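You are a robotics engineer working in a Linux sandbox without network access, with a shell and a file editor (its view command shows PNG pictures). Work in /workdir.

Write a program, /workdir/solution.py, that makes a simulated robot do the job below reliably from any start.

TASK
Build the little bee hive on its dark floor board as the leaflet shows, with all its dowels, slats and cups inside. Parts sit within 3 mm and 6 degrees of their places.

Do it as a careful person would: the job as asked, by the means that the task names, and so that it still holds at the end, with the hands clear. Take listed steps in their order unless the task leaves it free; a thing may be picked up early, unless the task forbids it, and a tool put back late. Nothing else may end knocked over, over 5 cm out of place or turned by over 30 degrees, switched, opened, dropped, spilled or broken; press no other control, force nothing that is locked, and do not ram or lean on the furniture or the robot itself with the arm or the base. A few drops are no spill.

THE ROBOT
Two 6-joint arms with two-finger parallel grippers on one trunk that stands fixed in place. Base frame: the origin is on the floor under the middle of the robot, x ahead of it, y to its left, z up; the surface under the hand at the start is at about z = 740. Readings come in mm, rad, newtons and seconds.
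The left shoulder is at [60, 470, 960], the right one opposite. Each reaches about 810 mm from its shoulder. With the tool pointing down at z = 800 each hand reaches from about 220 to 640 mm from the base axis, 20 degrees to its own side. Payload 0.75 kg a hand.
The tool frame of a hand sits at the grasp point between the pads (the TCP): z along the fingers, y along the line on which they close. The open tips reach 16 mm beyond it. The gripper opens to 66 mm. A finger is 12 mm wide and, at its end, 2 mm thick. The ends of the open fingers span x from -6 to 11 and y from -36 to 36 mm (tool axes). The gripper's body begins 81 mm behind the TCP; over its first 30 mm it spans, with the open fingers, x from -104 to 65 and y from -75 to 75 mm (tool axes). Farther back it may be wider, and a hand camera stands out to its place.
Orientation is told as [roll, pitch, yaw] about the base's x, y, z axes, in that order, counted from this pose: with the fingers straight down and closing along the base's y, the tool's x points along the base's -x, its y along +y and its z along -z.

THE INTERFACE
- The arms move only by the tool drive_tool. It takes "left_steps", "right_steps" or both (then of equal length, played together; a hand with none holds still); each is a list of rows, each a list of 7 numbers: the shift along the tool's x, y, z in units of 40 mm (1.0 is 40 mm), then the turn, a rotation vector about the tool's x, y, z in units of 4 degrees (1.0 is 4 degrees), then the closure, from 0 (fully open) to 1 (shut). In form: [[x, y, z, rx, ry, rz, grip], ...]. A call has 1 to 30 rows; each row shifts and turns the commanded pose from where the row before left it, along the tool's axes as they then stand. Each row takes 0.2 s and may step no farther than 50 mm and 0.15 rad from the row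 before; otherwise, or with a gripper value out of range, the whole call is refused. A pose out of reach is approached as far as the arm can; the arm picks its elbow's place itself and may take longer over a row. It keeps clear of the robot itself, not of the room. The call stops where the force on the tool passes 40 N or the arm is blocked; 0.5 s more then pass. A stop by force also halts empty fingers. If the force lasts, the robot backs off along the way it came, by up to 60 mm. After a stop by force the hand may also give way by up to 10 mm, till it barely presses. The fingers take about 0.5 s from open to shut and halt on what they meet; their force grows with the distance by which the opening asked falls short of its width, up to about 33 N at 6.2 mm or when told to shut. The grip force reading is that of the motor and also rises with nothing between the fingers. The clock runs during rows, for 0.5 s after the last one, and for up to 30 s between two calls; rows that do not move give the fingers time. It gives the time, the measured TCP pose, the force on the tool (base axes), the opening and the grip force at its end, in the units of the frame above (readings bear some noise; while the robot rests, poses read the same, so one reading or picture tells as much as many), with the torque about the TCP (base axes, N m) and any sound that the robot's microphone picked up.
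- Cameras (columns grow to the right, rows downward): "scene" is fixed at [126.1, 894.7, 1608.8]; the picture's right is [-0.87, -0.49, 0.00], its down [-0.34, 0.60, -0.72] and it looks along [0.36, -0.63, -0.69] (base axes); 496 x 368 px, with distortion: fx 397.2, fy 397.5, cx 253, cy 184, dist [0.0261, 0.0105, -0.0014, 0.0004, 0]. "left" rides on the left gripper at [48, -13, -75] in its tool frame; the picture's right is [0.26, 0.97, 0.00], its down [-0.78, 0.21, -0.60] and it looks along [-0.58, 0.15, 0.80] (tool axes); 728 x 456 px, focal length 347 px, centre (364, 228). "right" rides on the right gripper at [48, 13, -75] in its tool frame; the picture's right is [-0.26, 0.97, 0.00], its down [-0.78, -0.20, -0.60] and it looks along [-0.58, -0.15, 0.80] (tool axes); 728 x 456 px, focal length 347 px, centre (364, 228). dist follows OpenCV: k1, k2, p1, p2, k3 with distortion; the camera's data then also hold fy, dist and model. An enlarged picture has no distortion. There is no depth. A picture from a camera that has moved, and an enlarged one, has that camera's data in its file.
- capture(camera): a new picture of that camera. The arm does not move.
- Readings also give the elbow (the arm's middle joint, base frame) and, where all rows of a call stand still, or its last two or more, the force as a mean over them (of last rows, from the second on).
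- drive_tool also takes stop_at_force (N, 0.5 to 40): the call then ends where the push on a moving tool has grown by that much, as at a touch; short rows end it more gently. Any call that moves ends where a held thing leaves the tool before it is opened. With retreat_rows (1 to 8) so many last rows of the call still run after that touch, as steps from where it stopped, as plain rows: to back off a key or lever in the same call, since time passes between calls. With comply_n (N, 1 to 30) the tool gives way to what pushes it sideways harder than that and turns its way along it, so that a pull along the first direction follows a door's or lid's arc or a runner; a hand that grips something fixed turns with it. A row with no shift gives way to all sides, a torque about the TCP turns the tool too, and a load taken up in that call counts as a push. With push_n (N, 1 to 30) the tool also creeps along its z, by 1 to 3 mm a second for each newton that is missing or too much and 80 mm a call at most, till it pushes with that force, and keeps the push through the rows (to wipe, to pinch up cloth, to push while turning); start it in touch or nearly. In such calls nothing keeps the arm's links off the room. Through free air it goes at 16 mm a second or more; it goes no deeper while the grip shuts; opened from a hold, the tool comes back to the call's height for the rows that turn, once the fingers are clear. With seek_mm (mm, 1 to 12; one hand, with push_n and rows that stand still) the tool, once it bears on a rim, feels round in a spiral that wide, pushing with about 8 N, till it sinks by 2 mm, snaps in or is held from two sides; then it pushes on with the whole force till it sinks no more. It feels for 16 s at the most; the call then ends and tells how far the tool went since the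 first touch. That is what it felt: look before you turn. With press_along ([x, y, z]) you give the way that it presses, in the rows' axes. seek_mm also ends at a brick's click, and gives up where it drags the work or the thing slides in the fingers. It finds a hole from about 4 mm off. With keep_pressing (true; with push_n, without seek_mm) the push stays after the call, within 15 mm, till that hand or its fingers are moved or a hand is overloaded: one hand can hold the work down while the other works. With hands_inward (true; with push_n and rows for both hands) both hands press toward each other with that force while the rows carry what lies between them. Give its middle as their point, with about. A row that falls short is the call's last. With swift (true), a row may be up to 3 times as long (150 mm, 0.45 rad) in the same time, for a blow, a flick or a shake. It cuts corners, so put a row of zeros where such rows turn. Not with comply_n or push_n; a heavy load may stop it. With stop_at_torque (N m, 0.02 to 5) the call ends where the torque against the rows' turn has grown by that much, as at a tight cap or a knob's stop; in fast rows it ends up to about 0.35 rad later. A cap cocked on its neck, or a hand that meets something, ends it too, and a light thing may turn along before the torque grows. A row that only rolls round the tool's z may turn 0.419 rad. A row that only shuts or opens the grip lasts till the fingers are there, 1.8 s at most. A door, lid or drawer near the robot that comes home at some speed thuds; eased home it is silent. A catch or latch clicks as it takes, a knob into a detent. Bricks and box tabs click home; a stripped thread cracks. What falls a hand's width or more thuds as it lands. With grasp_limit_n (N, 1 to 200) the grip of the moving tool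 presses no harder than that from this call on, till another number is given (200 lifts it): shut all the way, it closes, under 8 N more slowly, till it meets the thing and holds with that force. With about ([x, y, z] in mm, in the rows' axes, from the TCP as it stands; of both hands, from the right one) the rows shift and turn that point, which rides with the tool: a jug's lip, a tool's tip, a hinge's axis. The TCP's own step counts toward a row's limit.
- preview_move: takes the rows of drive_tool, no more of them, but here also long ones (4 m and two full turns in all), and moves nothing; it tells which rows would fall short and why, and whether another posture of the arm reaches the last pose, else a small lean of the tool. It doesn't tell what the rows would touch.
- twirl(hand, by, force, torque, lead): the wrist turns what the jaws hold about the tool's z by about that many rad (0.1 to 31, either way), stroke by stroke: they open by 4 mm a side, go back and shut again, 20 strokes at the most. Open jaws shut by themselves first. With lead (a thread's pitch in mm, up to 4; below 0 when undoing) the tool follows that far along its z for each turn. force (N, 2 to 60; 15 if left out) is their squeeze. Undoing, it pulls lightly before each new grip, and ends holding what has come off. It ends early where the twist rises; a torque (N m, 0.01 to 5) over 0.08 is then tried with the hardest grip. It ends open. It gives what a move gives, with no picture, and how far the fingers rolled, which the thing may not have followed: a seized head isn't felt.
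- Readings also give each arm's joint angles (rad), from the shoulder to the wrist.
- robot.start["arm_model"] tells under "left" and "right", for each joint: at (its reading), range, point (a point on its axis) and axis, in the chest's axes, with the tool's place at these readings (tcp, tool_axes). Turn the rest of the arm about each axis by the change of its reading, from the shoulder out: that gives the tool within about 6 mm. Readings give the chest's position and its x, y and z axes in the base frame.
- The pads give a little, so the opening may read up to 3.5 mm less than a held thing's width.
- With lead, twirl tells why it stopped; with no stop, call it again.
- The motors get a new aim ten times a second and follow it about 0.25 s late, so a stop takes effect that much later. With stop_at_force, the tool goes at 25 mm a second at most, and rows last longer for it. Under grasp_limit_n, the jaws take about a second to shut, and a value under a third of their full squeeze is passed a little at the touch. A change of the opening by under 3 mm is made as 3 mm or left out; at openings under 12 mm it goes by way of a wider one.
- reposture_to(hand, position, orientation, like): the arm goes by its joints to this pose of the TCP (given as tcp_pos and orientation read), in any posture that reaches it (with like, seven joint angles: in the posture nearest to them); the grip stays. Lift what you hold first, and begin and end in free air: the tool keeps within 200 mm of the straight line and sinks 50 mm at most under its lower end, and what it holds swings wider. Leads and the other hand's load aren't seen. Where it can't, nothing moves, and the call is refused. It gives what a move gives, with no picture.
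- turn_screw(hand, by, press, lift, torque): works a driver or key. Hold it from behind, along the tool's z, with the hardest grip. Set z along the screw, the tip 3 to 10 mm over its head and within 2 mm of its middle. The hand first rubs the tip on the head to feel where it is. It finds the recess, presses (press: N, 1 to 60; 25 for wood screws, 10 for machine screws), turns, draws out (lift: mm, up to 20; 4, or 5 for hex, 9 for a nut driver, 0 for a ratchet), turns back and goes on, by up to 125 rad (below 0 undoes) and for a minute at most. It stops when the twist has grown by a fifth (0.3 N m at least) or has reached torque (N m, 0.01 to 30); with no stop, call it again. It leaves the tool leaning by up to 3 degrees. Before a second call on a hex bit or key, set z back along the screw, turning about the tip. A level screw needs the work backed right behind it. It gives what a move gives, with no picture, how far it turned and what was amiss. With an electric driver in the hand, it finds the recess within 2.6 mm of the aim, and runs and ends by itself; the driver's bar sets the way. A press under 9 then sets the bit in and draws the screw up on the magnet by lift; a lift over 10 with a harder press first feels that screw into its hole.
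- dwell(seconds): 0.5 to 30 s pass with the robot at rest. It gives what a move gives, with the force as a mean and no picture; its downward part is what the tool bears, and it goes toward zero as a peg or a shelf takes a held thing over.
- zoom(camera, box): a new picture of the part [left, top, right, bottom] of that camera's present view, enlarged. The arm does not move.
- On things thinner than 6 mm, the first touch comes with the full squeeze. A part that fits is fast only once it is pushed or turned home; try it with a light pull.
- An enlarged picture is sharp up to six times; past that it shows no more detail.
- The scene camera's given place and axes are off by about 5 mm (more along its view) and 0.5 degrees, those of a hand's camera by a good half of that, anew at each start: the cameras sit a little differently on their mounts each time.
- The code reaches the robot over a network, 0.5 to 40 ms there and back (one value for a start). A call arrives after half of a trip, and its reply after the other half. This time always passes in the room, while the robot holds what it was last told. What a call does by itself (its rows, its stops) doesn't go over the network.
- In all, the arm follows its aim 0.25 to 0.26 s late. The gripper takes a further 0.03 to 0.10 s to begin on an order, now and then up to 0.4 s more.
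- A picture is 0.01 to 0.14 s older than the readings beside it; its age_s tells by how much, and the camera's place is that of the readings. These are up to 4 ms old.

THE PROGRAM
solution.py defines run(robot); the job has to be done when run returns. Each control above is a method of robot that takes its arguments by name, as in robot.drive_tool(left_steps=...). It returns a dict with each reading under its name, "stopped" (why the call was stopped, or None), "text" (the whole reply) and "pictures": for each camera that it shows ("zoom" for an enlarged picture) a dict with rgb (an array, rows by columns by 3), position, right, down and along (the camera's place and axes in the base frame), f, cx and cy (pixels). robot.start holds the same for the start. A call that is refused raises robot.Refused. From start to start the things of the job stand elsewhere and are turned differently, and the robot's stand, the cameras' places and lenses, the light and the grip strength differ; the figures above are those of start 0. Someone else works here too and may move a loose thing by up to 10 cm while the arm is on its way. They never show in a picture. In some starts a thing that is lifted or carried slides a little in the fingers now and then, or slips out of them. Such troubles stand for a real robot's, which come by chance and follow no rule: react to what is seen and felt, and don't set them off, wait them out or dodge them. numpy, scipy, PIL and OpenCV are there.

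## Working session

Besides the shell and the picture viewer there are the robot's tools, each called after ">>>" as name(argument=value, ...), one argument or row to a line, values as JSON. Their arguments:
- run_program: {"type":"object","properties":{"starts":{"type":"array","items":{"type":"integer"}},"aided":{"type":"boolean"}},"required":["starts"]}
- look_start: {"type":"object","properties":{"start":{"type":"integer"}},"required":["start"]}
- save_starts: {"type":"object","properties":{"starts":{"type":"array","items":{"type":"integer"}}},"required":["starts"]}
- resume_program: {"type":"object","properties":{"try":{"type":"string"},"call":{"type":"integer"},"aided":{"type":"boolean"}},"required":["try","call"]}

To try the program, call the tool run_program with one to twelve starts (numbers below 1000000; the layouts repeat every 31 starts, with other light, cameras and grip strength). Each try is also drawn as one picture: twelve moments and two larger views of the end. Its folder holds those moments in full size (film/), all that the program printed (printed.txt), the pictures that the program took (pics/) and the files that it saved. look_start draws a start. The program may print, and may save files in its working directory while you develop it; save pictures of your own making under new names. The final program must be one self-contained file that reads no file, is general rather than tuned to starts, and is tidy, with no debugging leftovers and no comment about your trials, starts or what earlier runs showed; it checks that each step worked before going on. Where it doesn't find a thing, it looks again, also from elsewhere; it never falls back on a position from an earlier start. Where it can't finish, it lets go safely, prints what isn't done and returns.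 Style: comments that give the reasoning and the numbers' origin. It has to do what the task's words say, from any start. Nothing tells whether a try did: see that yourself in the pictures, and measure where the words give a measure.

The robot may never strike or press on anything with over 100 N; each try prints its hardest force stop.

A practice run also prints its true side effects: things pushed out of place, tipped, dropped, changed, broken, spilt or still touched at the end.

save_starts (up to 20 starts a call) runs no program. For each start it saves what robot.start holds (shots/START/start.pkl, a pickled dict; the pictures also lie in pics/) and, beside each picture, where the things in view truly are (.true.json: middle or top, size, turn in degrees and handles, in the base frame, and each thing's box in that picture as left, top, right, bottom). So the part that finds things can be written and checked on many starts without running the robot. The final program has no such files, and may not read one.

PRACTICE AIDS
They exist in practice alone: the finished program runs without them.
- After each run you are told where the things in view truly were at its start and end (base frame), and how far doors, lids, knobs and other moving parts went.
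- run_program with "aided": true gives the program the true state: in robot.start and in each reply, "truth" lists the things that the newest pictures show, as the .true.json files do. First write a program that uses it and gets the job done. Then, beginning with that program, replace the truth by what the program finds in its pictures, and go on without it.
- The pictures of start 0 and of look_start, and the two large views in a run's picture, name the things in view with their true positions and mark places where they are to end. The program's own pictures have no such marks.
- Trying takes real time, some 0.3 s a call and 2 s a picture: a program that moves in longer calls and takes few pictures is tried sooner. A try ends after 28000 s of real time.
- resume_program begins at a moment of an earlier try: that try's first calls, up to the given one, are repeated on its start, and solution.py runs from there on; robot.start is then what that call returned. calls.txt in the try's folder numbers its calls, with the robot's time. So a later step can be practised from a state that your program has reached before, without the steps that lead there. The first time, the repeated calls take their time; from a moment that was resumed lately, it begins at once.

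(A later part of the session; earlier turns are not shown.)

```bash
cd /workdir && cat src/a_base.py src/b_belief.py src/c_shapes.py
```

```text
"""Builds the little bee hive in the order of its leaflet.

The arms are soft and their readings are some degrees off, so everything is done by sight.  Every
picture is matched with the edges of the known parts; that corrects one joint estimate of the
arms' errors, the cameras' mounts and the parts' places.  A planner picks the hand and the grasp
for each part, and hands it on by way of the table where one grasp can't do both ends.

Units are mm, rad and N.  A pose is a 4 x 4 matrix, in the base frame unless said otherwise.
"""
import contextlib
import copy
import itertools
import time

import cv2
import numpy as np
from scipy.optimize import linprog
from scipy.spatial import ConvexHull
from scipy.spatial.transform import Rotation

cv2.setNumThreads(1)
inv, norm, rad = np.linalg.inv, np.linalg.norm, np.radians

TABLE = 740.0                       # height of the table, from the task
UP = np.array([0.0, 0.0, 1.0])
GRAVITY = -9.81 * UP
SIDE = {"left": -1, "right": 1}     # the left arm is the mirror image of the right one


class Trouble(Exception):
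    """A step didn't work; the text says how."""


class Impasse(Trouble):
    """Trouble that another try won't mend."""


# ---------------------------------------------------------------------------------------------
# Poses.  A twist is six numbers: a shift and a rotation vector.
# ---------------------------------------------------------------------------------------------

def rot(axis, angle):
    """Rotation about the x, y or z axis (0, 1, 2); the angle may be an array."""
    angle = np.asarray(angle, float)
    i, j = (axis + 1) % 3, (axis + 2) % 3
    R = np.zeros(angle.shape + (3, 3))
    R[..., axis, axis] = 1
    R[..., i, i] = R[..., j, j] = np.cos(angle)
    R[..., j, i] = np.sin(angle)
    R[..., i, j] = -R[..., j, i]
    return R


def pose(R=np.eye(3), p=(0, 0, 0)):
    R, p = np.asarray(R, float), np.asarray(p, float)
    T = np.zeros(np.broadcast_shapes(R.shape[:-2], p.shape[:-1]) + (4, 4))
    T[..., :3, :3], T[..., :3, 3], T[..., 3, 3] = R, p, 1
    return T


def shift(x=0.0, y=0.0, z=0.0):
    return pose(p=np.stack(np.broadcast_arrays(x, y, z), -1))


def turn(axis, angle):
    return pose(rot(axis, angle))


def upright(x, y, z, yaw=0.0):
    return shift(x, y, z) @ turn(2, yaw)


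def yaw_of(T):
    return np.arctan2(T[..., 1, 0] - T[..., 0, 1], T[..., 0, 0] + T[..., 1, 1])


def on_table(T):
    return upright(*T[:2, 3], TABLE, yaw_of(T))


def lean_of(T):
    return np.arccos(np.clip(T[..., 2, 2], -1, 1))


def apply(T, points):
    return np.asarray(points, float) @ np.swapaxes(T[..., :3, :3], -1, -2) + (
        T[:3, 3] if T.ndim == 2 else T[..., None, :3, 3])


def twist(x):
    x = np.asarray(x, float)
    return pose(cv2.Rodrigues(x[3:].copy())[0], x[:3])


def between(A, B):
    """The shift and the rotation vector, in base axes, that take pose A to pose B."""
    return np.r_[B[:3, 3] - A[:3, 3], Rotation.from_matrix(B[:3, :3] @ A[:3, :3].T).as_rotvec()]


def untwist(T):
    return between(np.eye(4), T)


def moved(T, x):
    """T shifted, and turned about its own origin, by the twist x in base axes."""
    return pose(twist(x)[:3, :3] @ T[:3, :3], T[:3, 3] + x[:3])


def adjoint(T):
    """Takes a small twist in the frame T to the same motion in the frame that T is given in."""
    R = T[:3, :3]
    return np.block([[R, np.cross(T[:3, 3], R, axis=0)], [np.zeros((3, 3)), R]])


def spread(shift_mm, turn_deg):
    """Six standard deviations; each argument is one number or one for each of x, y, z."""
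    return np.r_[np.broadcast_to(shift_mm, 3), rad(np.broadcast_to(turn_deg, 3))].astype(float)


# ---------------------------------------------------------------------------------------------
# What is known: a tree of frames whose errors share one covariance (a Kalman filter)
# ---------------------------------------------------------------------------------------------

class Belief:
    def __init__(self):
        self.frames, self.P = [], np.zeros((0, 0))

    def add(self, frame, sigma):
        n = len(self.P)
        self.frames.append(frame)
        self.P = np.pad(self.P, (0, 6))
        self.P[n:, n:] = np.diag(sigma ** 2)
        return slice(n, n + 6)

    def save(self):
        return self.P.copy(), [(frame, frame.parent, frame.local) for frame in self.frames]

    def restore(self, saved):
        self.P, self.frames = saved[0].copy(), [entry[0] for entry in saved[1]]
        for frame, parent, local in saved[1]:
            frame.parent, frame.local = parent, local

    def correct(self, step, gained):
        for frame in self.frames:
            frame.local = frame.stepped(step)
        self.P = self.P - gained
        self.P = (self.P + self.P.T) / 2

    def jacobian(self, frame, reference, about):
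        """How the errors move the frame against the reference, as a twist in the frame about."""
        J = frame.jacobian() - (reference.jacobian() if reference else 0)
        return adjoint(inv(about)) @ J

    def loosen(self, frame, sigma, about=None):
        """Allows that the frame has moved by so much (in the frame about, else its own)."""
        L = np.diag(sigma) if about is None else adjoint(inv(frame.T) @ about) * sigma
        self.P[frame.index, frame.index] += L @ L.T

    def fade(self, frame, keep, sigma):
        """Keeps only a share of what is known of a frame that is sigma off its parent."""
        frame.local = twist(keep * untwist(frame.local))
        self.P[frame.index] *= keep
        self.P[:, frame.index] *= keep
        self.loosen(frame, sigma * np.sqrt(1 - keep ** 2))

    def attach(self, frame, parent):
        """From now on the frame rides with this parent (None: the room)."""
        T = frame.T
        J = self.jacobian(frame, parent, T)
        self.P[frame.index] = J @ self.P
        self.P[:, frame.index] = self.P @ J.T
        frame.parent, frame.local = parent, inv(parent.T) @ T if parent else T

    def put(self, frame, parent, local, sigma):
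        """Forgets where the frame was and takes it to be at local on the parent."""
        self.fade(frame, 0, sigma)
        frame.parent, frame.local = parent, local


class Frame:
    """A pose on its parent; its error is a twist in its own axes."""

    def __init__(self, belief, parent, local, sigma):
        self.belief, self.parent, self.local = belief, parent, local
        self.index = belief.add(self, sigma)

    @property
    def T(self):
        return self.pose()

    def stepped(self, step):
        return self.local if step is None else self.local @ twist(step[self.index])

    def on_parent(self, step):
        return self.stepped(step)

    def pose(self, step=None):
        """The pose, if the errors of all frames were as in step."""
        return self.parent.pose(step) @ self.on_parent(step) if self.parent else self.on_parent(step)

    def own_jacobian(self):
        return adjoint(self.T)

    def jacobian(self):
        J = self.parent.jacobian() if self.parent else np.zeros((6, len(self.belief.P)))
        J[:, self.index] = self.own_jacobian()
        return J


# ---------------------------------------------------------------------------------------------
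# The parts.  Each part's frame is as it sits in the finished hive: the origin is under its
# middle, x points to the back, z up.  Sizes were measured in enlarged pictures.
# ---------------------------------------------------------------------------------------------

# Colours as log(red / green), log(blue / green) and log brightness, each less that of the grey
# table: the mean and the spread that they show in pictures.
PAINTS = dict(
    wood=((0.26, -0.30, 0.0), (0.07, 0.06, 0.35)), dark=((0.28, -0.20, -0.18), (0.06, 0.07, 0.35)),
    pale=((0.12, -0.24, 0.15), (0.06, 0.07, 0.35)), bamboo=((0.0, -0.37, 0.2), (0.08, 0.12, 0.35)),
    blue=((-0.5, 0.47, -0.4), (0.2, 0.17, 0.6)), yellow=((0.15, -1.05, -0.25), (0.1, 0.35, 0.6)),
    white=((-0.02, 0.04, 0.1), (0.06, 0.06, 0.4)), green=((-0.57, -0.34, -0.25), (0.15, 0.15, 0.6)),
    red=((0.9, -0.11, -0.55), (0.22, 0.15, 0.6)), orange=((0.5, -0.9, -0.55), (0.15, 0.33, 0.7)),
    brown=((0.33, -0.11, -0.5), (0.07, 0.07, 0.35)), paper=((-0.02, 0.04, 0.45), (0.06, 0.06, 0.2)))


def grid(x0, x1, y0, y1, z0, z1, pitch):
    """Points that fill a block, a face or a line, at most pitch apart."""
    axes = [np.linspace(a, b, int(np.ceil(abs(b - a) / pitch)) + 1) for a, b in ((x0, x1), (y0, y1), (z0, z1))]
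    return np.stack(np.meshgrid(*axes), -1).reshape(-1, 3)


def square(x, y, z, pitch):
    """Points on the level outline of a rectangle that reaches x and y from the middle."""
    return np.vstack([grid(*sides, z, z, pitch) for k in (-1, 1)
                      for sides in ((-x, x, k * y, k * y), (k * x, k * x, -y, y))])


def ring(r, z, count):
    a = np.arange(count) * 2 * np.pi / count
    return np.c_[r * np.cos(a), r * np.sin(a), z + 0 * a]


class Shape:
    """A part's sharp edges (as points 1 mm apart), its colours and its bulk (blocks and barrels)."""

    def __init__(self):
        self.points, self.tangents = np.zeros((0, 3)), np.zeros((0, 3))
        self.marks = np.zeros(0, bool)      # edges that tell the part's front, or where it ends
        self.small = np.zeros(0, bool)      # holes, notches and the like
        self.blocks, self.barrels = np.zeros((0, 2, 3)), []
        self.pieces = []                    # the corners of each block and barrel
        self.cloud = np.zeros((0, 3))       # points all over the underside, and the top corners
        self.stances = [np.eye(4)]          # the ways in which it can rest on the level 0
        self.topples_at = 0.4               # leaning by more rad than this, it doesn't come back upright
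        self.skin = []                      # paint, points, their normal or None, weight
        self.clarity = 1.0                  # how much of its edges shows, against the other parts'

    @property
    def big(self):
        return len(self.points) > 800

    @property
    def middle(self):
        return (self.cloud.min(0) + self.cloud.max(0)) / 2

    @property
    def topples(self):
        return len(self.stances) > 1

    def may_lie(self, axis, *angles):
        """It may also lie turned by these angles (degrees) about its x or y."""
        outline = np.vstack([self.cloud, self.points])
        for T in turn(axis, rad(angles)):
            self.stances.append(shift(*-apply(T, self.middle)[:2], -apply(T, outline)[:, 2].min()) @ T)

    def paint(self, name, points, normal=None, weight=1.0):
        """Points of this colour; with a weight below 0, points beside the part that aren't."""
        self.skin.append((name, points, normal, weight))
        return self

    def add(self, points, tangents, mark):
        self.points = np.vstack([self.points, points])
        self.tangents = np.vstack([self.tangents, np.broadcast_to(tangents, points.shape)])
        self.marks = np.r_[self.marks, np.full(len(points), mark)]
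        self.small = np.r_[self.small, np.full(len(points), len(points) < 50)]
        return self

    def line(self, a, b, mark=False):
        a, b = np.array(a, float), np.array(b, float)
        length = norm(b - a)
        along = np.arange(1.0, length - 0.9)            # corners are rounded: leave them out
        return self.add(a + along[:, None] * (b - a) / length, (b - a) / length, mark)

    def outline(self, corners, mark=False):
        for a, b in zip(corners, corners[1:] + corners[:1]):
            self.line(a, b, mark)
        return self

    def rect(self, x0, x1, y0, y1, z, mark=False):
        return self.outline([(x0, y0, z), (x1, y0, z), (x1, y1, z), (x0, y1, z)], mark)

    def circle(self, centre, r, mark=False, axis=2):
        out = np.roll(ring(1, 0, max(int(2 * np.pi * r), 48)), axis - 2, axis=1)
        return self.add(centre + r * out, np.cross(np.eye(3)[axis], out), mark)

    def wires(self, x0, x1, y0, y1, z0, z1, mark=False):
        for x, y in itertools.product((x0, x1), (y0, y1)):
            self.line((x, y, z0), (x, y, z1), mark)
        return self.rect(x0, x1, y0, y1, z0, mark).rect(x0, x1, y0, y1, z1, mark)

    def bulk(self, x0, x1, y0, y1, z0, z1):
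        self.blocks = np.concatenate([self.blocks, [np.sort([(x0, y0, z0), (x1, y1, z1)], 0)]])
        self.pieces.append(grid(x0, x1, y0, y1, z0, z1, 1000))
        self.cloud = np.vstack([self.cloud, grid(x0, x1, y0, y1, z0, z0, 12), self.pieces[-1][1::2]])
        return self

    def block(self, *sides, mark=False):
        return self.bulk(*sides).wires(*sides, mark=mark)

    def barrel(self, r, z0, z1):
        self.barrels.append((r, z0, z1))
        self.pieces.append(np.vstack([ring(r, z0, 12), ring(r, z1, 12)]))
        self.cloud = np.vstack([self.cloud, ring(r, z0, 8), ring(r, z1, 8)])
        return self

    def edges(self, eye):
        """Points and tangents of all edges, with the outlines of round things as seen from eye."""
        points, tangents = [self.points], [self.tangents]
        for r, z0, z1 in self.barrels:
            z = np.arange(z0 + 0.5, z1, 0.7)
            half = np.arccos(min(r / max(norm(eye[:2]), 1e-6), 1))
            for a in np.arctan2(eye[1], eye[0]) + np.array([-half, half]):
                points.append(np.c_[r * np.cos(a) + 0 * z, r * np.sin(a) + 0 * z, z])
                tangents.append(np.tile(UP, (len(z), 1)))
        extra = (0, sum(map(len, points[1:])))
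        return (np.vstack(points), np.vstack(tangents), np.pad(self.marks, extra),
                np.pad(self.small, extra, constant_values=True))

    def hides(self, points, eye, slack=0.35):
        """Which points have this shape between them and the eye (all in the shape's frame)."""
        ray = eye - points
        ray[np.abs(ray) < 1e-9] = 1e-9
        hidden = np.zeros(len(points), bool)
        if len(self.blocks):
            sides = self.blocks + np.array([slack, -slack])[:, None]
            t = (sides[:, :, None] - points) / ray
            enter, leave = t.min(1).max(-1), t.max(1).min(-1)
            hidden |= (np.maximum(enter, 0) < np.minimum(leave, 1)).any(0)
        for r, z0, z1 in self.barrels:
            t = np.clip((np.array([[z0 + slack], [z1 - slack]]) - points[:, 2]) / ray[:, 2], 0, 1)
            nearest = -(points[:, :2] * ray[:, :2]).sum(1) / (ray[:, :2] ** 2).sum(1)
            nearest = np.clip(nearest, t.min(0), t.max(0))
            hidden |= (t[0] != t[1]) & (norm(points[:, :2] + nearest[:, None] * ray[:, :2], axis=1) < r - slack)
        return hidden


FLOOR_H, NEST_H, BROOD_H, HONEY_H = 30.0, 60.0, 50.0, 45.0
HOLES, HOLE_R = [(-45, 70), (-45, -70)], 5.4        # for the dowels, alike on all three levels
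NOTCHES = (36, 0, -36)                              # for the slats, in the nest box
CUP_SEATS, HONEY_FLOOR = [(-12, 27), (-12, -27)], 12.0
LID_PLUG, LID_TOP = 6.0, 22.0


def box_shape(height, colour, notches=()):
    """A frame, 160 mm square, of 20 mm walls."""
    s = Shape().wires(-80, 80, -80, 80, 0, height)
    s.paint("wood", square(73, 73, height, 18)).paint("wood", square(88, 88, height, 22), weight=-0.6)
    for k in (-1, 1):
        s.bulk(60 * k, 80 * k, -80, 80, 0, height).bulk(-80, 80, 60 * k, 80 * k, 0, height)
        s.paint(colour, grid(80 * k, 80 * k, -66, 66, 12, height - 12, 40), (k, 0, 0), 0.5)
        s.paint(colour, grid(-66, 66, 80 * k, 80 * k, 12, height - 12, 40), (0, k, 0), 0.5)
    wall = [(60, 60)]
    for y in notches:
        wall += [(60, y + 6.5), (70.7, y + 6.5), (70.7, y - 6.5), (60, y - 6.5)]
    wall.append((60, -60))
    return s.outline([(k * x, k * y, height) for k in (1, -1) for x, y in wall])


def make_shapes():
    floor = Shape().block(-110, 95, -100, 100, 0, FLOOR_H)
    nest = box_shape(NEST_H, "blue", NOTCHES).rect(-60, 60, -60, 60, 0).circle((-80, 0, 21.6), 4.5, True, axis=0)
    brood = box_shape(BROOD_H, "yellow").rect(-60, 60, -60, 60, 0)
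    for shape, top in ((floor, FLOOR_H), (nest, NEST_H), (brood, BROOD_H)):
        for x, y in HOLES:
            shape.circle((x, y, top), HOLE_R, mark=True)
    honey = box_shape(HONEY_H, "white").bulk(-60, 60, -60, 60, 0, HONEY_FLOOR)
    honey.rect(42.5, 52, -45, 45, HONEY_FLOOR, mark=True)
    for x, y in CUP_SEATS:
        honey.circle((x, y, HONEY_FLOOR), 15, mark=True)
    lid = Shape().block(-80, 80, -80, 80, LID_PLUG, LID_TOP).bulk(-60, 60, -60, 60, 0, LID_PLUG)
    lid.circle((0, 0, LID_TOP), 7.5)
    tray = Shape().block(-40, 40, -90, 90, 0, 18).rect(-2.7, 2.7, -74.5, -34.5, 18, mark=True)
    rest = Shape()
    for k in (-1, 1):
        nest.block(-90, -86, k * 13.7, k * 26.3, 0, 30, mark=True).bulk(-86, -80, k * 20.5, k * 26.3, 0, 30)
        lid.block(k * 41.5, k * 58.5, -69.5, 69.5, LID_TOP, 39, mark=True)
        rest.block(k * 40, k * 50, -60, 60, 0, 12)
        for y in (-0.5, 35, 70.5):
            tray.circle((k * 20, y, 18), HOLE_R, mark=True)
    plate = Shape().block(-2.5, 2.5, -20, 20, 0, 50).bulk(-17.5, -2.5, -4, 4, 14, 22)
    plate.circle((-17.5, 0, 18), 5, mark=True, axis=0).circle((-2.5, 0, 18), 5, mark=True, axis=0)
    dowel = Shape().barrel(5, 3, 27).circle((0, 0, 30), 3.3).circle((0, 0, 0), 3.3)
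    cup = Shape().barrel(14, 0, 26).circle((0, 0, 0), 14).circle((0, 0, 26), 14).circle((0, 0, 26), 12)
    bung = Shape().barrel(7, 0, 14).barrel(12, 15, 26).circle((0, 0, 0), 7)
    bung.circle((0, 0, 15), 11.8).circle((0, 0, 27), 11.3)
    dowel.may_lie(1, 90)
    cup.may_lie(1, 90, 180)
    bung.may_lie(1, 90, 72, 180)            # the odd angles: propped on the bung's stem or the plate's tube
    plate.may_lie(1, 90, -41, -119)
    plate.may_lie(0, 90, -90)
    lid.clarity = bung.clarity = 0.85       # both are dark, with rounded edges
    slat = Shape().block(-70, 70, -6, 6, 0, 8)
    slat.may_lie(0, 90, 45)                 # let go at 45 degrees, high enough for the lower finger, it falls flat
    slat.stances[2][2, 3], slat.topples_at = slat.stances[2][2, 3] + 8, np.arctan(12 / 8)
    slat.marks, rest.marks = np.abs(slat.points[:, 0]) == 70, np.abs(rest.points[:, 1]) == 60
    leaflet = Shape().outline([(0, -212.5, 0), (0, 212.5, 0), (142, 212.5, 265), (142, -212.5, 265)])
    for x in range(0, 142, 8):
        leaflet.bulk(x, 200, -212, 212, x * 1.87, (x + 8) * 1.87)
    for colour, sides in (("green", (14, 32, -160, -122)), ("paper", (3, 3, -205, 205)),
                          ("paper", (136, 136, -205, 40)), ("paper", (10, 130, 208, 208))):
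        leaflet.paint(colour, grid(*sides, 0, 0, 14) @ [[1, 0, 1.87], [0, 1, 0], [0, 0, 0]], (-0.88, 0, 0.47))
    for shape, colour, inside, beside in (
            (floor, "dark", grid(-102, 87, -92, 92, 30, 30, 32), square(112, 110, 15, 28) - [7.5, 0, 0]),
            (lid, "green", grid(-72, 72, -72, 72, 22, 22, 25), square(92, 92, 14, 24)),
            (tray, "pale", grid(-33, 33, -83, 83, 18, 18, 24), square(50, 100, 9, 20)),
            (slat, "bamboo", grid(-65, 65, 0, 0, 7, 7, 10), square(80, 15, 4, 20)),
            (plate, "red", grid(0, 0, -15, 15, 6, 44, 10), square(0, 27, 25, 54)),
            (cup, "orange", np.vstack([ring(10, 10, 6), ring(10, 22, 6)]), ring(28, 13, 8)),
            (bung, "brown", np.vstack([ring(7, 18, 6), ring(7, 26, 6)]), ring(22, 20, 8)),
            (dowel, "pale", grid(0, 0, 0, 0, 5, 27, 4), ring(12, 20, 8))):
        shape.paint(colour, inside).paint(colour, beside, weight=-0.7)
    return dict(floor=floor, nest=nest, brood=brood, honey=honey, lid=lid, plate=plate, dowel=dowel, cup=cup,
                bung=bung, slat=slat, tray=tray, rest=rest, leaflet=leaflet)


SHAPES = make_shapes()


class Part(Frame):
    def __init__(self, belief, kind, parent, local, sigma):
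        super().__init__(belief, parent, local, sigma)
        self.kind, self.shape = kind, SHAPES.get(kind)
        self.built = kind == "floor"    # belongs to the hive
        self.lost = False               # isn't where it is believed to be
        self.doubted = False            # is built in, but a picture has missed it there

    @property
    def toppled(self):
        return self.shape.topples and lean_of(self.T) > self.shape.topples_at

    @property
    def centre(self):
        """A frame in its middle, with the base's axes."""
        return pose(p=apply(self.T, self.shape.middle))


def pieces_of(parts):
    return [apply(T, piece) for part in parts for T in [part.T] for piece in part.shape.pieces]


class Relief:
    """How high things stand, as a map with a pixel to the mm.  The hand always comes from above,
    so where it clears this map it also clears all on its way down."""

    CORNER, SIZE = np.array([0, -900]), np.array([1150, 1950])
    STAND = grid(0, 186, -900, 1050, TABLE, 843, 2000)      # the robot's own, as preview_move tells of it

    def __init__(self, pieces):
        self.pieces, self.maps = sorted([self.STAND, *pieces], key=lambda piece: piece[:, 2].max()), {}

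    def height(self, points, margin=0):
        """The highest top within margin mm of each point."""
        if margin not in self.maps:
            image = self.maps[margin] = np.full(self.SIZE[::-1], TABLE, np.float32)
            for piece in self.pieces:
                hull = cv2.convexHull(np.round(piece[:, :2] - self.CORNER).astype(np.int32))
                cv2.fillConvexPoly(image, hull, piece[:, 2].max())
                cv2.polylines(image, [hull], True, piece[:, 2].max(), max(2 * margin, 1))
        ij = np.clip(points[..., :2] - self.CORNER + 0.5, 0, self.SIZE - 1).astype(np.int32)
        return self.maps[margin][ij[..., 1], ij[..., 0]]

    def headroom(self, T, cloud, margin):
        """For each pose, how far the cloud is above all that lies within margin mm of it."""
        room = [(points[..., 2] - self.height(points, margin)).min(-1)
                for k in range(0, len(T), 500) for points in [apply(T[k:k + 500], cloud)]]
        return np.concatenate(room or [[]])

    def settle(self, T, shape):
        """Where a part comes to rest if it falls at T: on the plane that holds its middle lowest."""
        heights = self.height(apply(on_table(T), shape.cloud), 1) - shape.cloud[:, 2]
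        plane = np.c_[np.ones(len(heights)), shape.cloud[:, :2]]
        z, dx, dy = linprog([1, 0, 0], -plane, -heights, bounds=[(TABLE, None), (-0.5, 0.5), (-0.5, 0.5)]).x
        return upright(*T[:2, 3], z, yaw_of(T)) @ twist([0, 0, 0, np.arctan(dy), -np.arctan(dx), 0])
```

```bash
cd /workdir && cat src/d_vision.py src/e_hunt.py
```

```text
# ---------------------------------------------------------------------------------------------
# Seeing: the edges of the parts' shapes are fitted to the edges in pictures
# ---------------------------------------------------------------------------------------------

class View:
    """A picture without distortion.  Points are given in its camera's axes: right, down, along."""

    def __init__(self, picture, arm):
        self.rgb, self.f, self.arm, self.camera, self.q = picture["rgb"], picture["f"], arm, arm.camera, arm.q
        self.centre = np.array([picture["cx"], picture["cy"]]) - 0.5
        self.size = np.array(self.rgb.shape[1::-1])
        self.smooth = cv2.GaussianBlur(self.rgb.astype(np.float32), (0, 0), 0.8)
        self.robot = np.zeros(self.rgb.shape[:2], np.uint8)     # where the robot is in the way

    @property
    def T(self):
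        """Where the camera was."""
        return self.arm.tool_at(self.q) @ self.camera.local

    def project(self, points):
        depth = np.maximum(points[..., 2], 1e-3)
        return points[..., :2] * (self.f / depth)[..., None] + self.centre, depth

    def onto(self, uv, z):
        """Where the rays through pixels meet the level z, in the base frame."""
        T, xy = self.T, (np.asarray(uv, float) - self.centre) / self.f
        ray = np.concatenate([xy, np.ones(xy.shape[:-1] + (1,))], -1) @ T[:3, :3].T
        return T[:3, 3] + ray * ((z - T[2, 3]) / np.minimum(ray[..., 2], -1e-3))[..., None]

    def free(self, uv, border=3):
        """Which pixels lie in the picture and not behind the robot."""
        inside = ((uv > border) & (uv < self.size - 1 - border)).all(-1)
        ij = np.clip(uv, 0, self.size - 1).astype(int)
        return inside & (self.robot[ij[..., 1], ij[..., 0]] == 0)

    def colours(self, uv):
        flat = uv.reshape(-1, uv.shape[-2], 2).astype(np.float32)
        found = cv2.remap(self.smooth, flat, None, cv2.INTER_LINEAR, borderMode=cv2.BORDER_REPLICATE)
        return found.reshape(uv.shape[:-1] + (3,))

    def paint_robot(self, points, margin):
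        """Marks the convex hull of these points, grown by so many pixels, as robot."""
        uv, depth = self.project(points)
        uv = uv[depth > 5]
        if len(uv) > 2:
            hull = cv2.convexHull(np.clip(uv, -2e4, 2e4).astype(np.int32))
            cv2.fillConvexPoly(self.robot, hull, 1)
            cv2.polylines(self.robot, [hull], True, 1, int(np.clip(2 * margin, 1, 200)))

    def without(self, parts):
        """The same view with the edges of these parts painted out, 2 pixels to either side."""
        view, back, edges = copy.copy(self), inv(self.T), np.zeros_like(self.robot)
        poses = {part: back @ part.T for part in parts}
        for part in parts:
            columns, rows = np.round(Edges(self, part, poses, 2).uv).astype(int).T
            edges[rows, columns] = 1
        view.robot = self.robot | cv2.dilate(edges, np.ones((5, 5)))
        return view


def contrast(a, b):
    """How much two colours differ, and how bright they are.  A change of hue counts more than one
    of brightness alone, which wood grain and shadows make too."""
    mean = (a + b) / 2 + 20
    step = b - a
    size2 = (mean * mean).sum(-1)
    bright2 = (step * mean).sum(-1) ** 2 / size2
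    return np.sqrt(bright2 + 6 * np.maximum((step * step).sum(-1) - bright2, 0)), np.sqrt(size2)


class Edges:
    """The points of a part's edges that a view should show, some pixels apart.

    poses tells where this part and those that may hide it are, in the camera's axes.
    """

    def __init__(self, view, part, poses, step):
        self.view, self.part, T = view, part, poses[part]
        local, tangent, marks, small = part.shape.edges(inv(T)[:3, 3])
        points, tangent = apply(T, local), tangent @ T[:3, :3].T
        uv, depth = view.project(points)
        way = view.project(points + 0.1 * tangent)[0] - uv
        length = norm(way, axis=1) + 1e-9
        # Small features are sampled twice as closely as long edges.
        run = np.cumsum(np.minimum(10 * length * np.where(small, 2, 1) / step, 1))
        keep = (np.diff(np.floor(run), prepend=0) > 0) & view.free(uv) & (depth > 20)
        keep = np.flatnonzero(keep & (length > 0.015 * view.f / depth))     # not seen end on
        for other, T in poses.items():
            if len(keep):
                back = inv(T)
                keep = keep[~other.shape.hides(apply(back, points[keep]), back[:3, 3])]
        self.local, self.uv, self.marks = local[keep], uv[keep], marks[keep]
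        self.way = way[keep] / length[keep, None]
        self.normal = self.way[:, ::-1] * [1, -1]
        self.noise = np.hypot(0.6, 0.15 * view.f / depth[keep])     # blur, and 0.15 mm of rounding

    def search(self, reach):
        """Finds the four clearest steps of colour within reach pixels across each point."""
        offsets = np.arange(-reach - 4, reach + 5, dtype=float)
        across = self.uv[:, None] + offsets[:, None] * self.normal[:, None]
        profile = sum(self.view.colours(across + k * self.way[:, None]) for k in (-1.5, 0, 1.5)) / 3
        step, level = contrast(profile[:, :-2], profile[:, 2:])
        # A true edge is a sharp peak; grain and shadows are broad slopes.
        sharp = (step[:, 3:-3] - 0.7 * np.minimum(step[:, :-6], step[:, 6:])) / level[:, 3:-3]
        left, mid, right = step[:, 2:-4], step[:, 3:-3], step[:, 4:-2]
        peak = (mid >= left) & (mid > right) & self.view.free(across[:, 4:-4], 1)
        fine = offsets[4:-4] + 0.5 * (right - left) / np.maximum(2 * mid - left - right, 1e-6)
        self.strength = sharp ** 2 / (sharp ** 2 + 0.05 ** 2) * (sharp > 0)
        clear = np.where(peak, self.strength + 0.3 * np.minimum(sharp, 1), 0)
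        best = np.argsort(-clear, axis=1)[:, :4]
        self.clear = np.take_along_axis(clear, best, 1)
        self.found = np.where(self.clear > 0, np.take_along_axis(fine, best, 1), 0)

    def offset(self, T):
        """How far across its edge each point has moved if the part stands at T."""
        return ((self.view.project(apply(T, self.local))[0] - self.uv) * self.normal).sum(-1)

    def slope(self, T):
        """The change of the offsets for a twist of the part in its own axes."""
        uv, depth = self.view.project(apply(T, self.local))
        along = -((uv - self.view.centre) * self.normal).sum(1)
        per_mm = np.c_[self.normal * self.view.f, along] / depth[:, None] @ T[:3, :3]
        return np.c_[per_mm, np.cross(self.local, per_mm)]

    def hits(self):
        """For each point, from 0 to 1, how clearly an edge lies right there."""
        near = np.exp(-0.5 * (self.found / (1.6 * self.noise[:, None])) ** 2)
        return (np.minimum(self.clear, 1) * near).max(1)


class Fit:
    """Finds the errors of the belief that put the parts' edges on those in a view.

    It works on z, the parts' twists against the camera in units of their joint uncertainty.
    The parts in others only hide things.  The belief changes only with accept().
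    """

    SHAPE_DOUBT = spread(0.15, 0.1)     # what no picture gets beyond, however many edges it shows

    def __init__(self, view, parts, others=(), guesses=3000):
        self.view, self.parts, self.belief = view, list(parts), view.camera.belief
        self.others = [p for p in others if p not in self.parts]
        view.arm.suppose(view.q)
        A = np.vstack([self.belief.jacobian(p, view.camera, p.T) for p in self.parts])
        own = np.diag(np.tile(self.SHAPE_DOUBT ** 2, len(self.parts)))
        self.L = np.linalg.cholesky(A @ self.belief.P @ A.T + own)
        self.G, self.own = self.belief.P @ A.T @ inv(self.L).T, own @ inv(self.L).T
        self.z, self.H = np.zeros(len(A)), np.eye(len(A))
        self.look(14)
        if self.edges:
            wide = guesses and max(map(self.doubt, self.edges)) > 2.5
            if wide:
                self.guess(guesses)
            self.refine(0.4 if wide else 1.0)
            self.refine(0.15)
            self.look(6)
        for e in self.edges:
            e.search(3)

    def poses(self, others=()):
        step = self.G @ self.z
        back = inv(self.view.camera.pose(step))
        poses = {p: back @ p.pose(step) for p in [*self.parts, *others]}
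        for p, x in zip(self.parts, (self.own @ self.z).reshape(-1, 6)):
            poses[p] = poses[p] @ twist(x)
        return poses

    def look(self, step):
        self.seen = self.poses(self.others)
        self.edges = [e for e in (Edges(self.view, p, self.seen, step) for p in self.parts) if len(e.uv)]

    def jacobian(self, e, T):
        k = 6 * self.parts.index(e.part)
        return e.slope(T) @ self.L[k:k + 6]

    def doubt(self, e):
        """How many pixels the edges may be off before the fit."""
        return np.percentile(norm(self.jacobian(e, self.seen[e.part]), axis=1), 80)

    def refine(self, scale):
        self.look(6)
        widths = [np.clip(scale * self.doubt(e), 1.5, 12) for e in self.edges]
        for e, width in zip(self.edges, widths):
            e.search(int(2.5 * width + 1))
        for cooling in (1, 1, 0.7, 0.5, 0.35, 0.2, 0.1, 0):
            self.H, g, poses = np.eye(len(self.z)), -self.z, self.poses()
            for e, width in zip(self.edges, widths):
                miss = e.found - e.offset(poses[e.part])[:, None]
                trust = e.clear * np.exp(-0.5 * (miss / np.hypot(cooling * width, 1.3 * e.noise)[:, None]) ** 2)
                trust /= trust.sum(1, keepdims=True) + 0.25
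                J = self.jacobian(e, poses[e.part])
                worth = 0.25 / e.noise ** 2         # neighbouring points err alike: four count as one
                self.H += J.T @ (J * (worth * trust.sum(1))[:, None])
                g = g + J.T @ (worth * (trust * miss).sum(1))
            self.z = self.z + np.linalg.solve(self.H, g)

    def guess(self, count):
        """Starts from the best of many random poses, since edges may be mistaken for others."""
        reach = int(np.clip(3 * max(map(self.doubt, self.edges)), 6, 90))
        J = np.vstack([self.jacobian(e, self.seen[e.part]) for e in self.edges]).astype(np.float32)
        for e in self.edges:
            e.search(reach)
        strength = np.vstack([e.strength for e in self.edges]).astype(np.float32)
        rng, rows = np.random.default_rng(0), np.arange(len(J))
        z = rng.normal(0, 1.2, (count, len(self.z)))
        shown = np.linalg.svd(J, full_matrices=False)
        shown = shown[2][shown[1] > 0.5 * np.sqrt(len(J))]      # the ways that move edges by 0.5 px
        for blur, jitter in ((reach / 12, 0.4), (reach / 20, 0.2), (reach / 40, 0.08), (0, 0)):
            blur, z = max(blur, 0.8), z @ shown.T @ shown
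            soft = cv2.GaussianBlur(cv2.dilate(strength, np.ones((1, 1 + 2 * int(blur / 2)))), (0, 1), blur)
            soft -= soft.mean(1, keepdims=True)
            column = np.clip(z.astype(np.float32) @ J.T + reach + 0.5, 0, 2 * reach).astype(int)
            score = soft[rows, column].sum(1) - 0.0013 * len(J) * (z ** 2).sum(1)
            best = z[np.argsort(-score)[:count // 40]]
            z = np.repeat(best, 20, axis=0)
            z = np.vstack([best, z + rng.normal(0, jitter, z.shape)])
        self.z = best[0]

    def quality(self, part=None, marks=False):
        """The share of expected edge points that were found, and how many were expected."""
        hits = [e.hits()[e.marks | (not marks)] / e.part.shape.clarity for e in self.edges if part in (None, e.part)]
        hits = np.concatenate(hits or [[]])
        return hits.sum() / max(len(hits), 1), len(hits)

    def accept(self):
        self.belief.correct(self.G @ self.z, self.G @ (np.eye(len(self.z)) - inv(self.H)) @ self.G.T)


# ---------------------------------------------------------------------------------------------
# Finding: colours tell roughly where a part is, and its edges must then bear that out
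# ---------------------------------------------------------------------------------------------

def tint(rgb):
    red, green, blue = np.moveaxis(np.log(rgb + 3), -1, 0)
    return np.stack([red - green, blue - green, (red + green + blue) / 3], -1)


class Palette:
    """Tells how much places in a view look like a paint.  The known parts hide what is behind them."""

    def __init__(self, view, known, rng):
        self.view, self.back = view, inv(view.T)
        self.tops = np.zeros(view.robot.shape, np.uint16)       # the top of the known part in each pixel
        for piece in sorted(pieces_of(known), key=lambda piece: piece[:, 2].max()):
            uv, depth = view.project(apply(self.back, piece))
            if depth.min() > 20:
                cv2.fillConvexPoly(self.tops, cv2.convexHull(np.round(uv).astype(np.int32)), piece[:, 2].max() + 0.5)
        self.pixels = rng.uniform(0, view.size - 1, (20000, 2))
        self.pixels = self.pixels[view.free(self.pixels)]
        # The table is the commonest warm grey; measuring against it takes out the camera's cast.
        tints, self.table = tint(self.at(view.smooth, self.pixels)), np.array([0.13, -0.18, 0])
        for width in (0.12, 0.06, 0.04):
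            grey = norm((tints - self.table)[:, :2], axis=1) < width
            if grey.sum() > 50:
                self.table = np.r_[np.median(tints[grey, :2], 0), np.percentile(tints[grey, 2], 65)]

    def at(self, image, uv):
        ij = np.clip(uv + 0.5, 0, self.view.size - 1).astype(int)
        return image[ij[..., 1], ij[..., 0]]

    def likeness(self, paint, uv):
        mean, width = PAINTS[paint]
        rgb = self.at(self.view.smooth, uv)
        width = width * (1 + 1.5 * (rgb[:, [0, 2, 2]] > 250))       # a clipped colour tells less
        miss2 = (((tint(rgb) - self.table - mean) / width) ** 2).sum(-1)
        return 1 / (1 + (miss2 / 5) ** 2)

    def guesses(self, shape, stances, allowed, count, rng):
        """The best of many poses that put a point of the part's main colour on a pixel of it."""
        paint, points = shape.skin[0][:2]
        uv = self.pixels[self.likeness(paint, self.pixels) > 0.5]
        uv = rng.permutation(np.repeat(uv, 12, axis=0))[:2500]
        T = turn(2, rng.uniform(0, 2 * np.pi, len(uv))) @ rng.choice(stances, len(uv))
        point = apply(T, rng.choice(points, len(uv))[:, None])[:, 0]
        T[:, :2, 3] += (self.view.onto(uv, point[:, 2]) - point)[:, :2]
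        T = T[allowed(T)]
        return T[np.argsort(-self.score(shape, T))[:count]]

    def score(self, shape, T):
        """Up to about 1 for poses at which the colours fit, and 0 for those out of view."""
        C, total = self.back @ T, 0
        for paint, local, normal, weight in shape.skin:
            points, height = apply(C, local), T[:, 2, :3] @ local.T + T[:, 2, 3:]
            uv, depth = self.view.project(points)
            shown = self.view.free(uv) & (depth > 50) & (depth < 900) & (height > self.at(self.tops, uv))
            if normal:
                shown &= (points * (C[:, None, :3, :3] @ normal)).sum(-1) < -0.15 * depth
            like = np.zeros(shown.shape)
            like[shown] = self.likeness(paint, uv[shown]) - (0.3 if weight > 0 else 0)
            total = total + weight / 0.7 * like.mean(1)
        return total


def candidates(shape, stances, palettes, allowed, count, rng):
    """Up to count poses, apart from one another, at which the colours fit best, with their scores."""
    def score(T):
        return np.where(allowed(T), sum(p.score(shape, T) for p in palettes), -1)

    T = np.concatenate([p.guesses(shape, stances, allowed, 100 + 400 // len(palettes), rng) for p in palettes])
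    size = np.ptp(np.vstack(shape.pieces)[:, :2], axis=0)
    scores, found = score(T), []
    while len(found) < count and len(T) and scores.max() > 0.15:
        best = T[np.argmax(scores)]
        for step in (1, 0.6, 0.3, 0.15):
            x, y, yaw = step * rng.normal(0, 1, (3, 40)) * np.r_[0.06 * size + 2.5, 0.12][:, None]
            level = upright(*apply(best, shape.middle), yaw_of(best))
            near = level @ upright(x, y, 0, yaw) @ inv(level) @ best
            near[0] = best
            tried = score(near)
            best = near[np.argmax(tried)]
        found.append((tried.max(), best))
        keep = (np.abs(apply(inv(level) @ T, [shape.middle])[:, 0, :2]) > 0.3 * size + 12).any(1)
        keep[np.argmax(scores)] = False
        T, scores = T[keep], scores[keep]
    return sorted(found, key=lambda entry: -entry[0])
```

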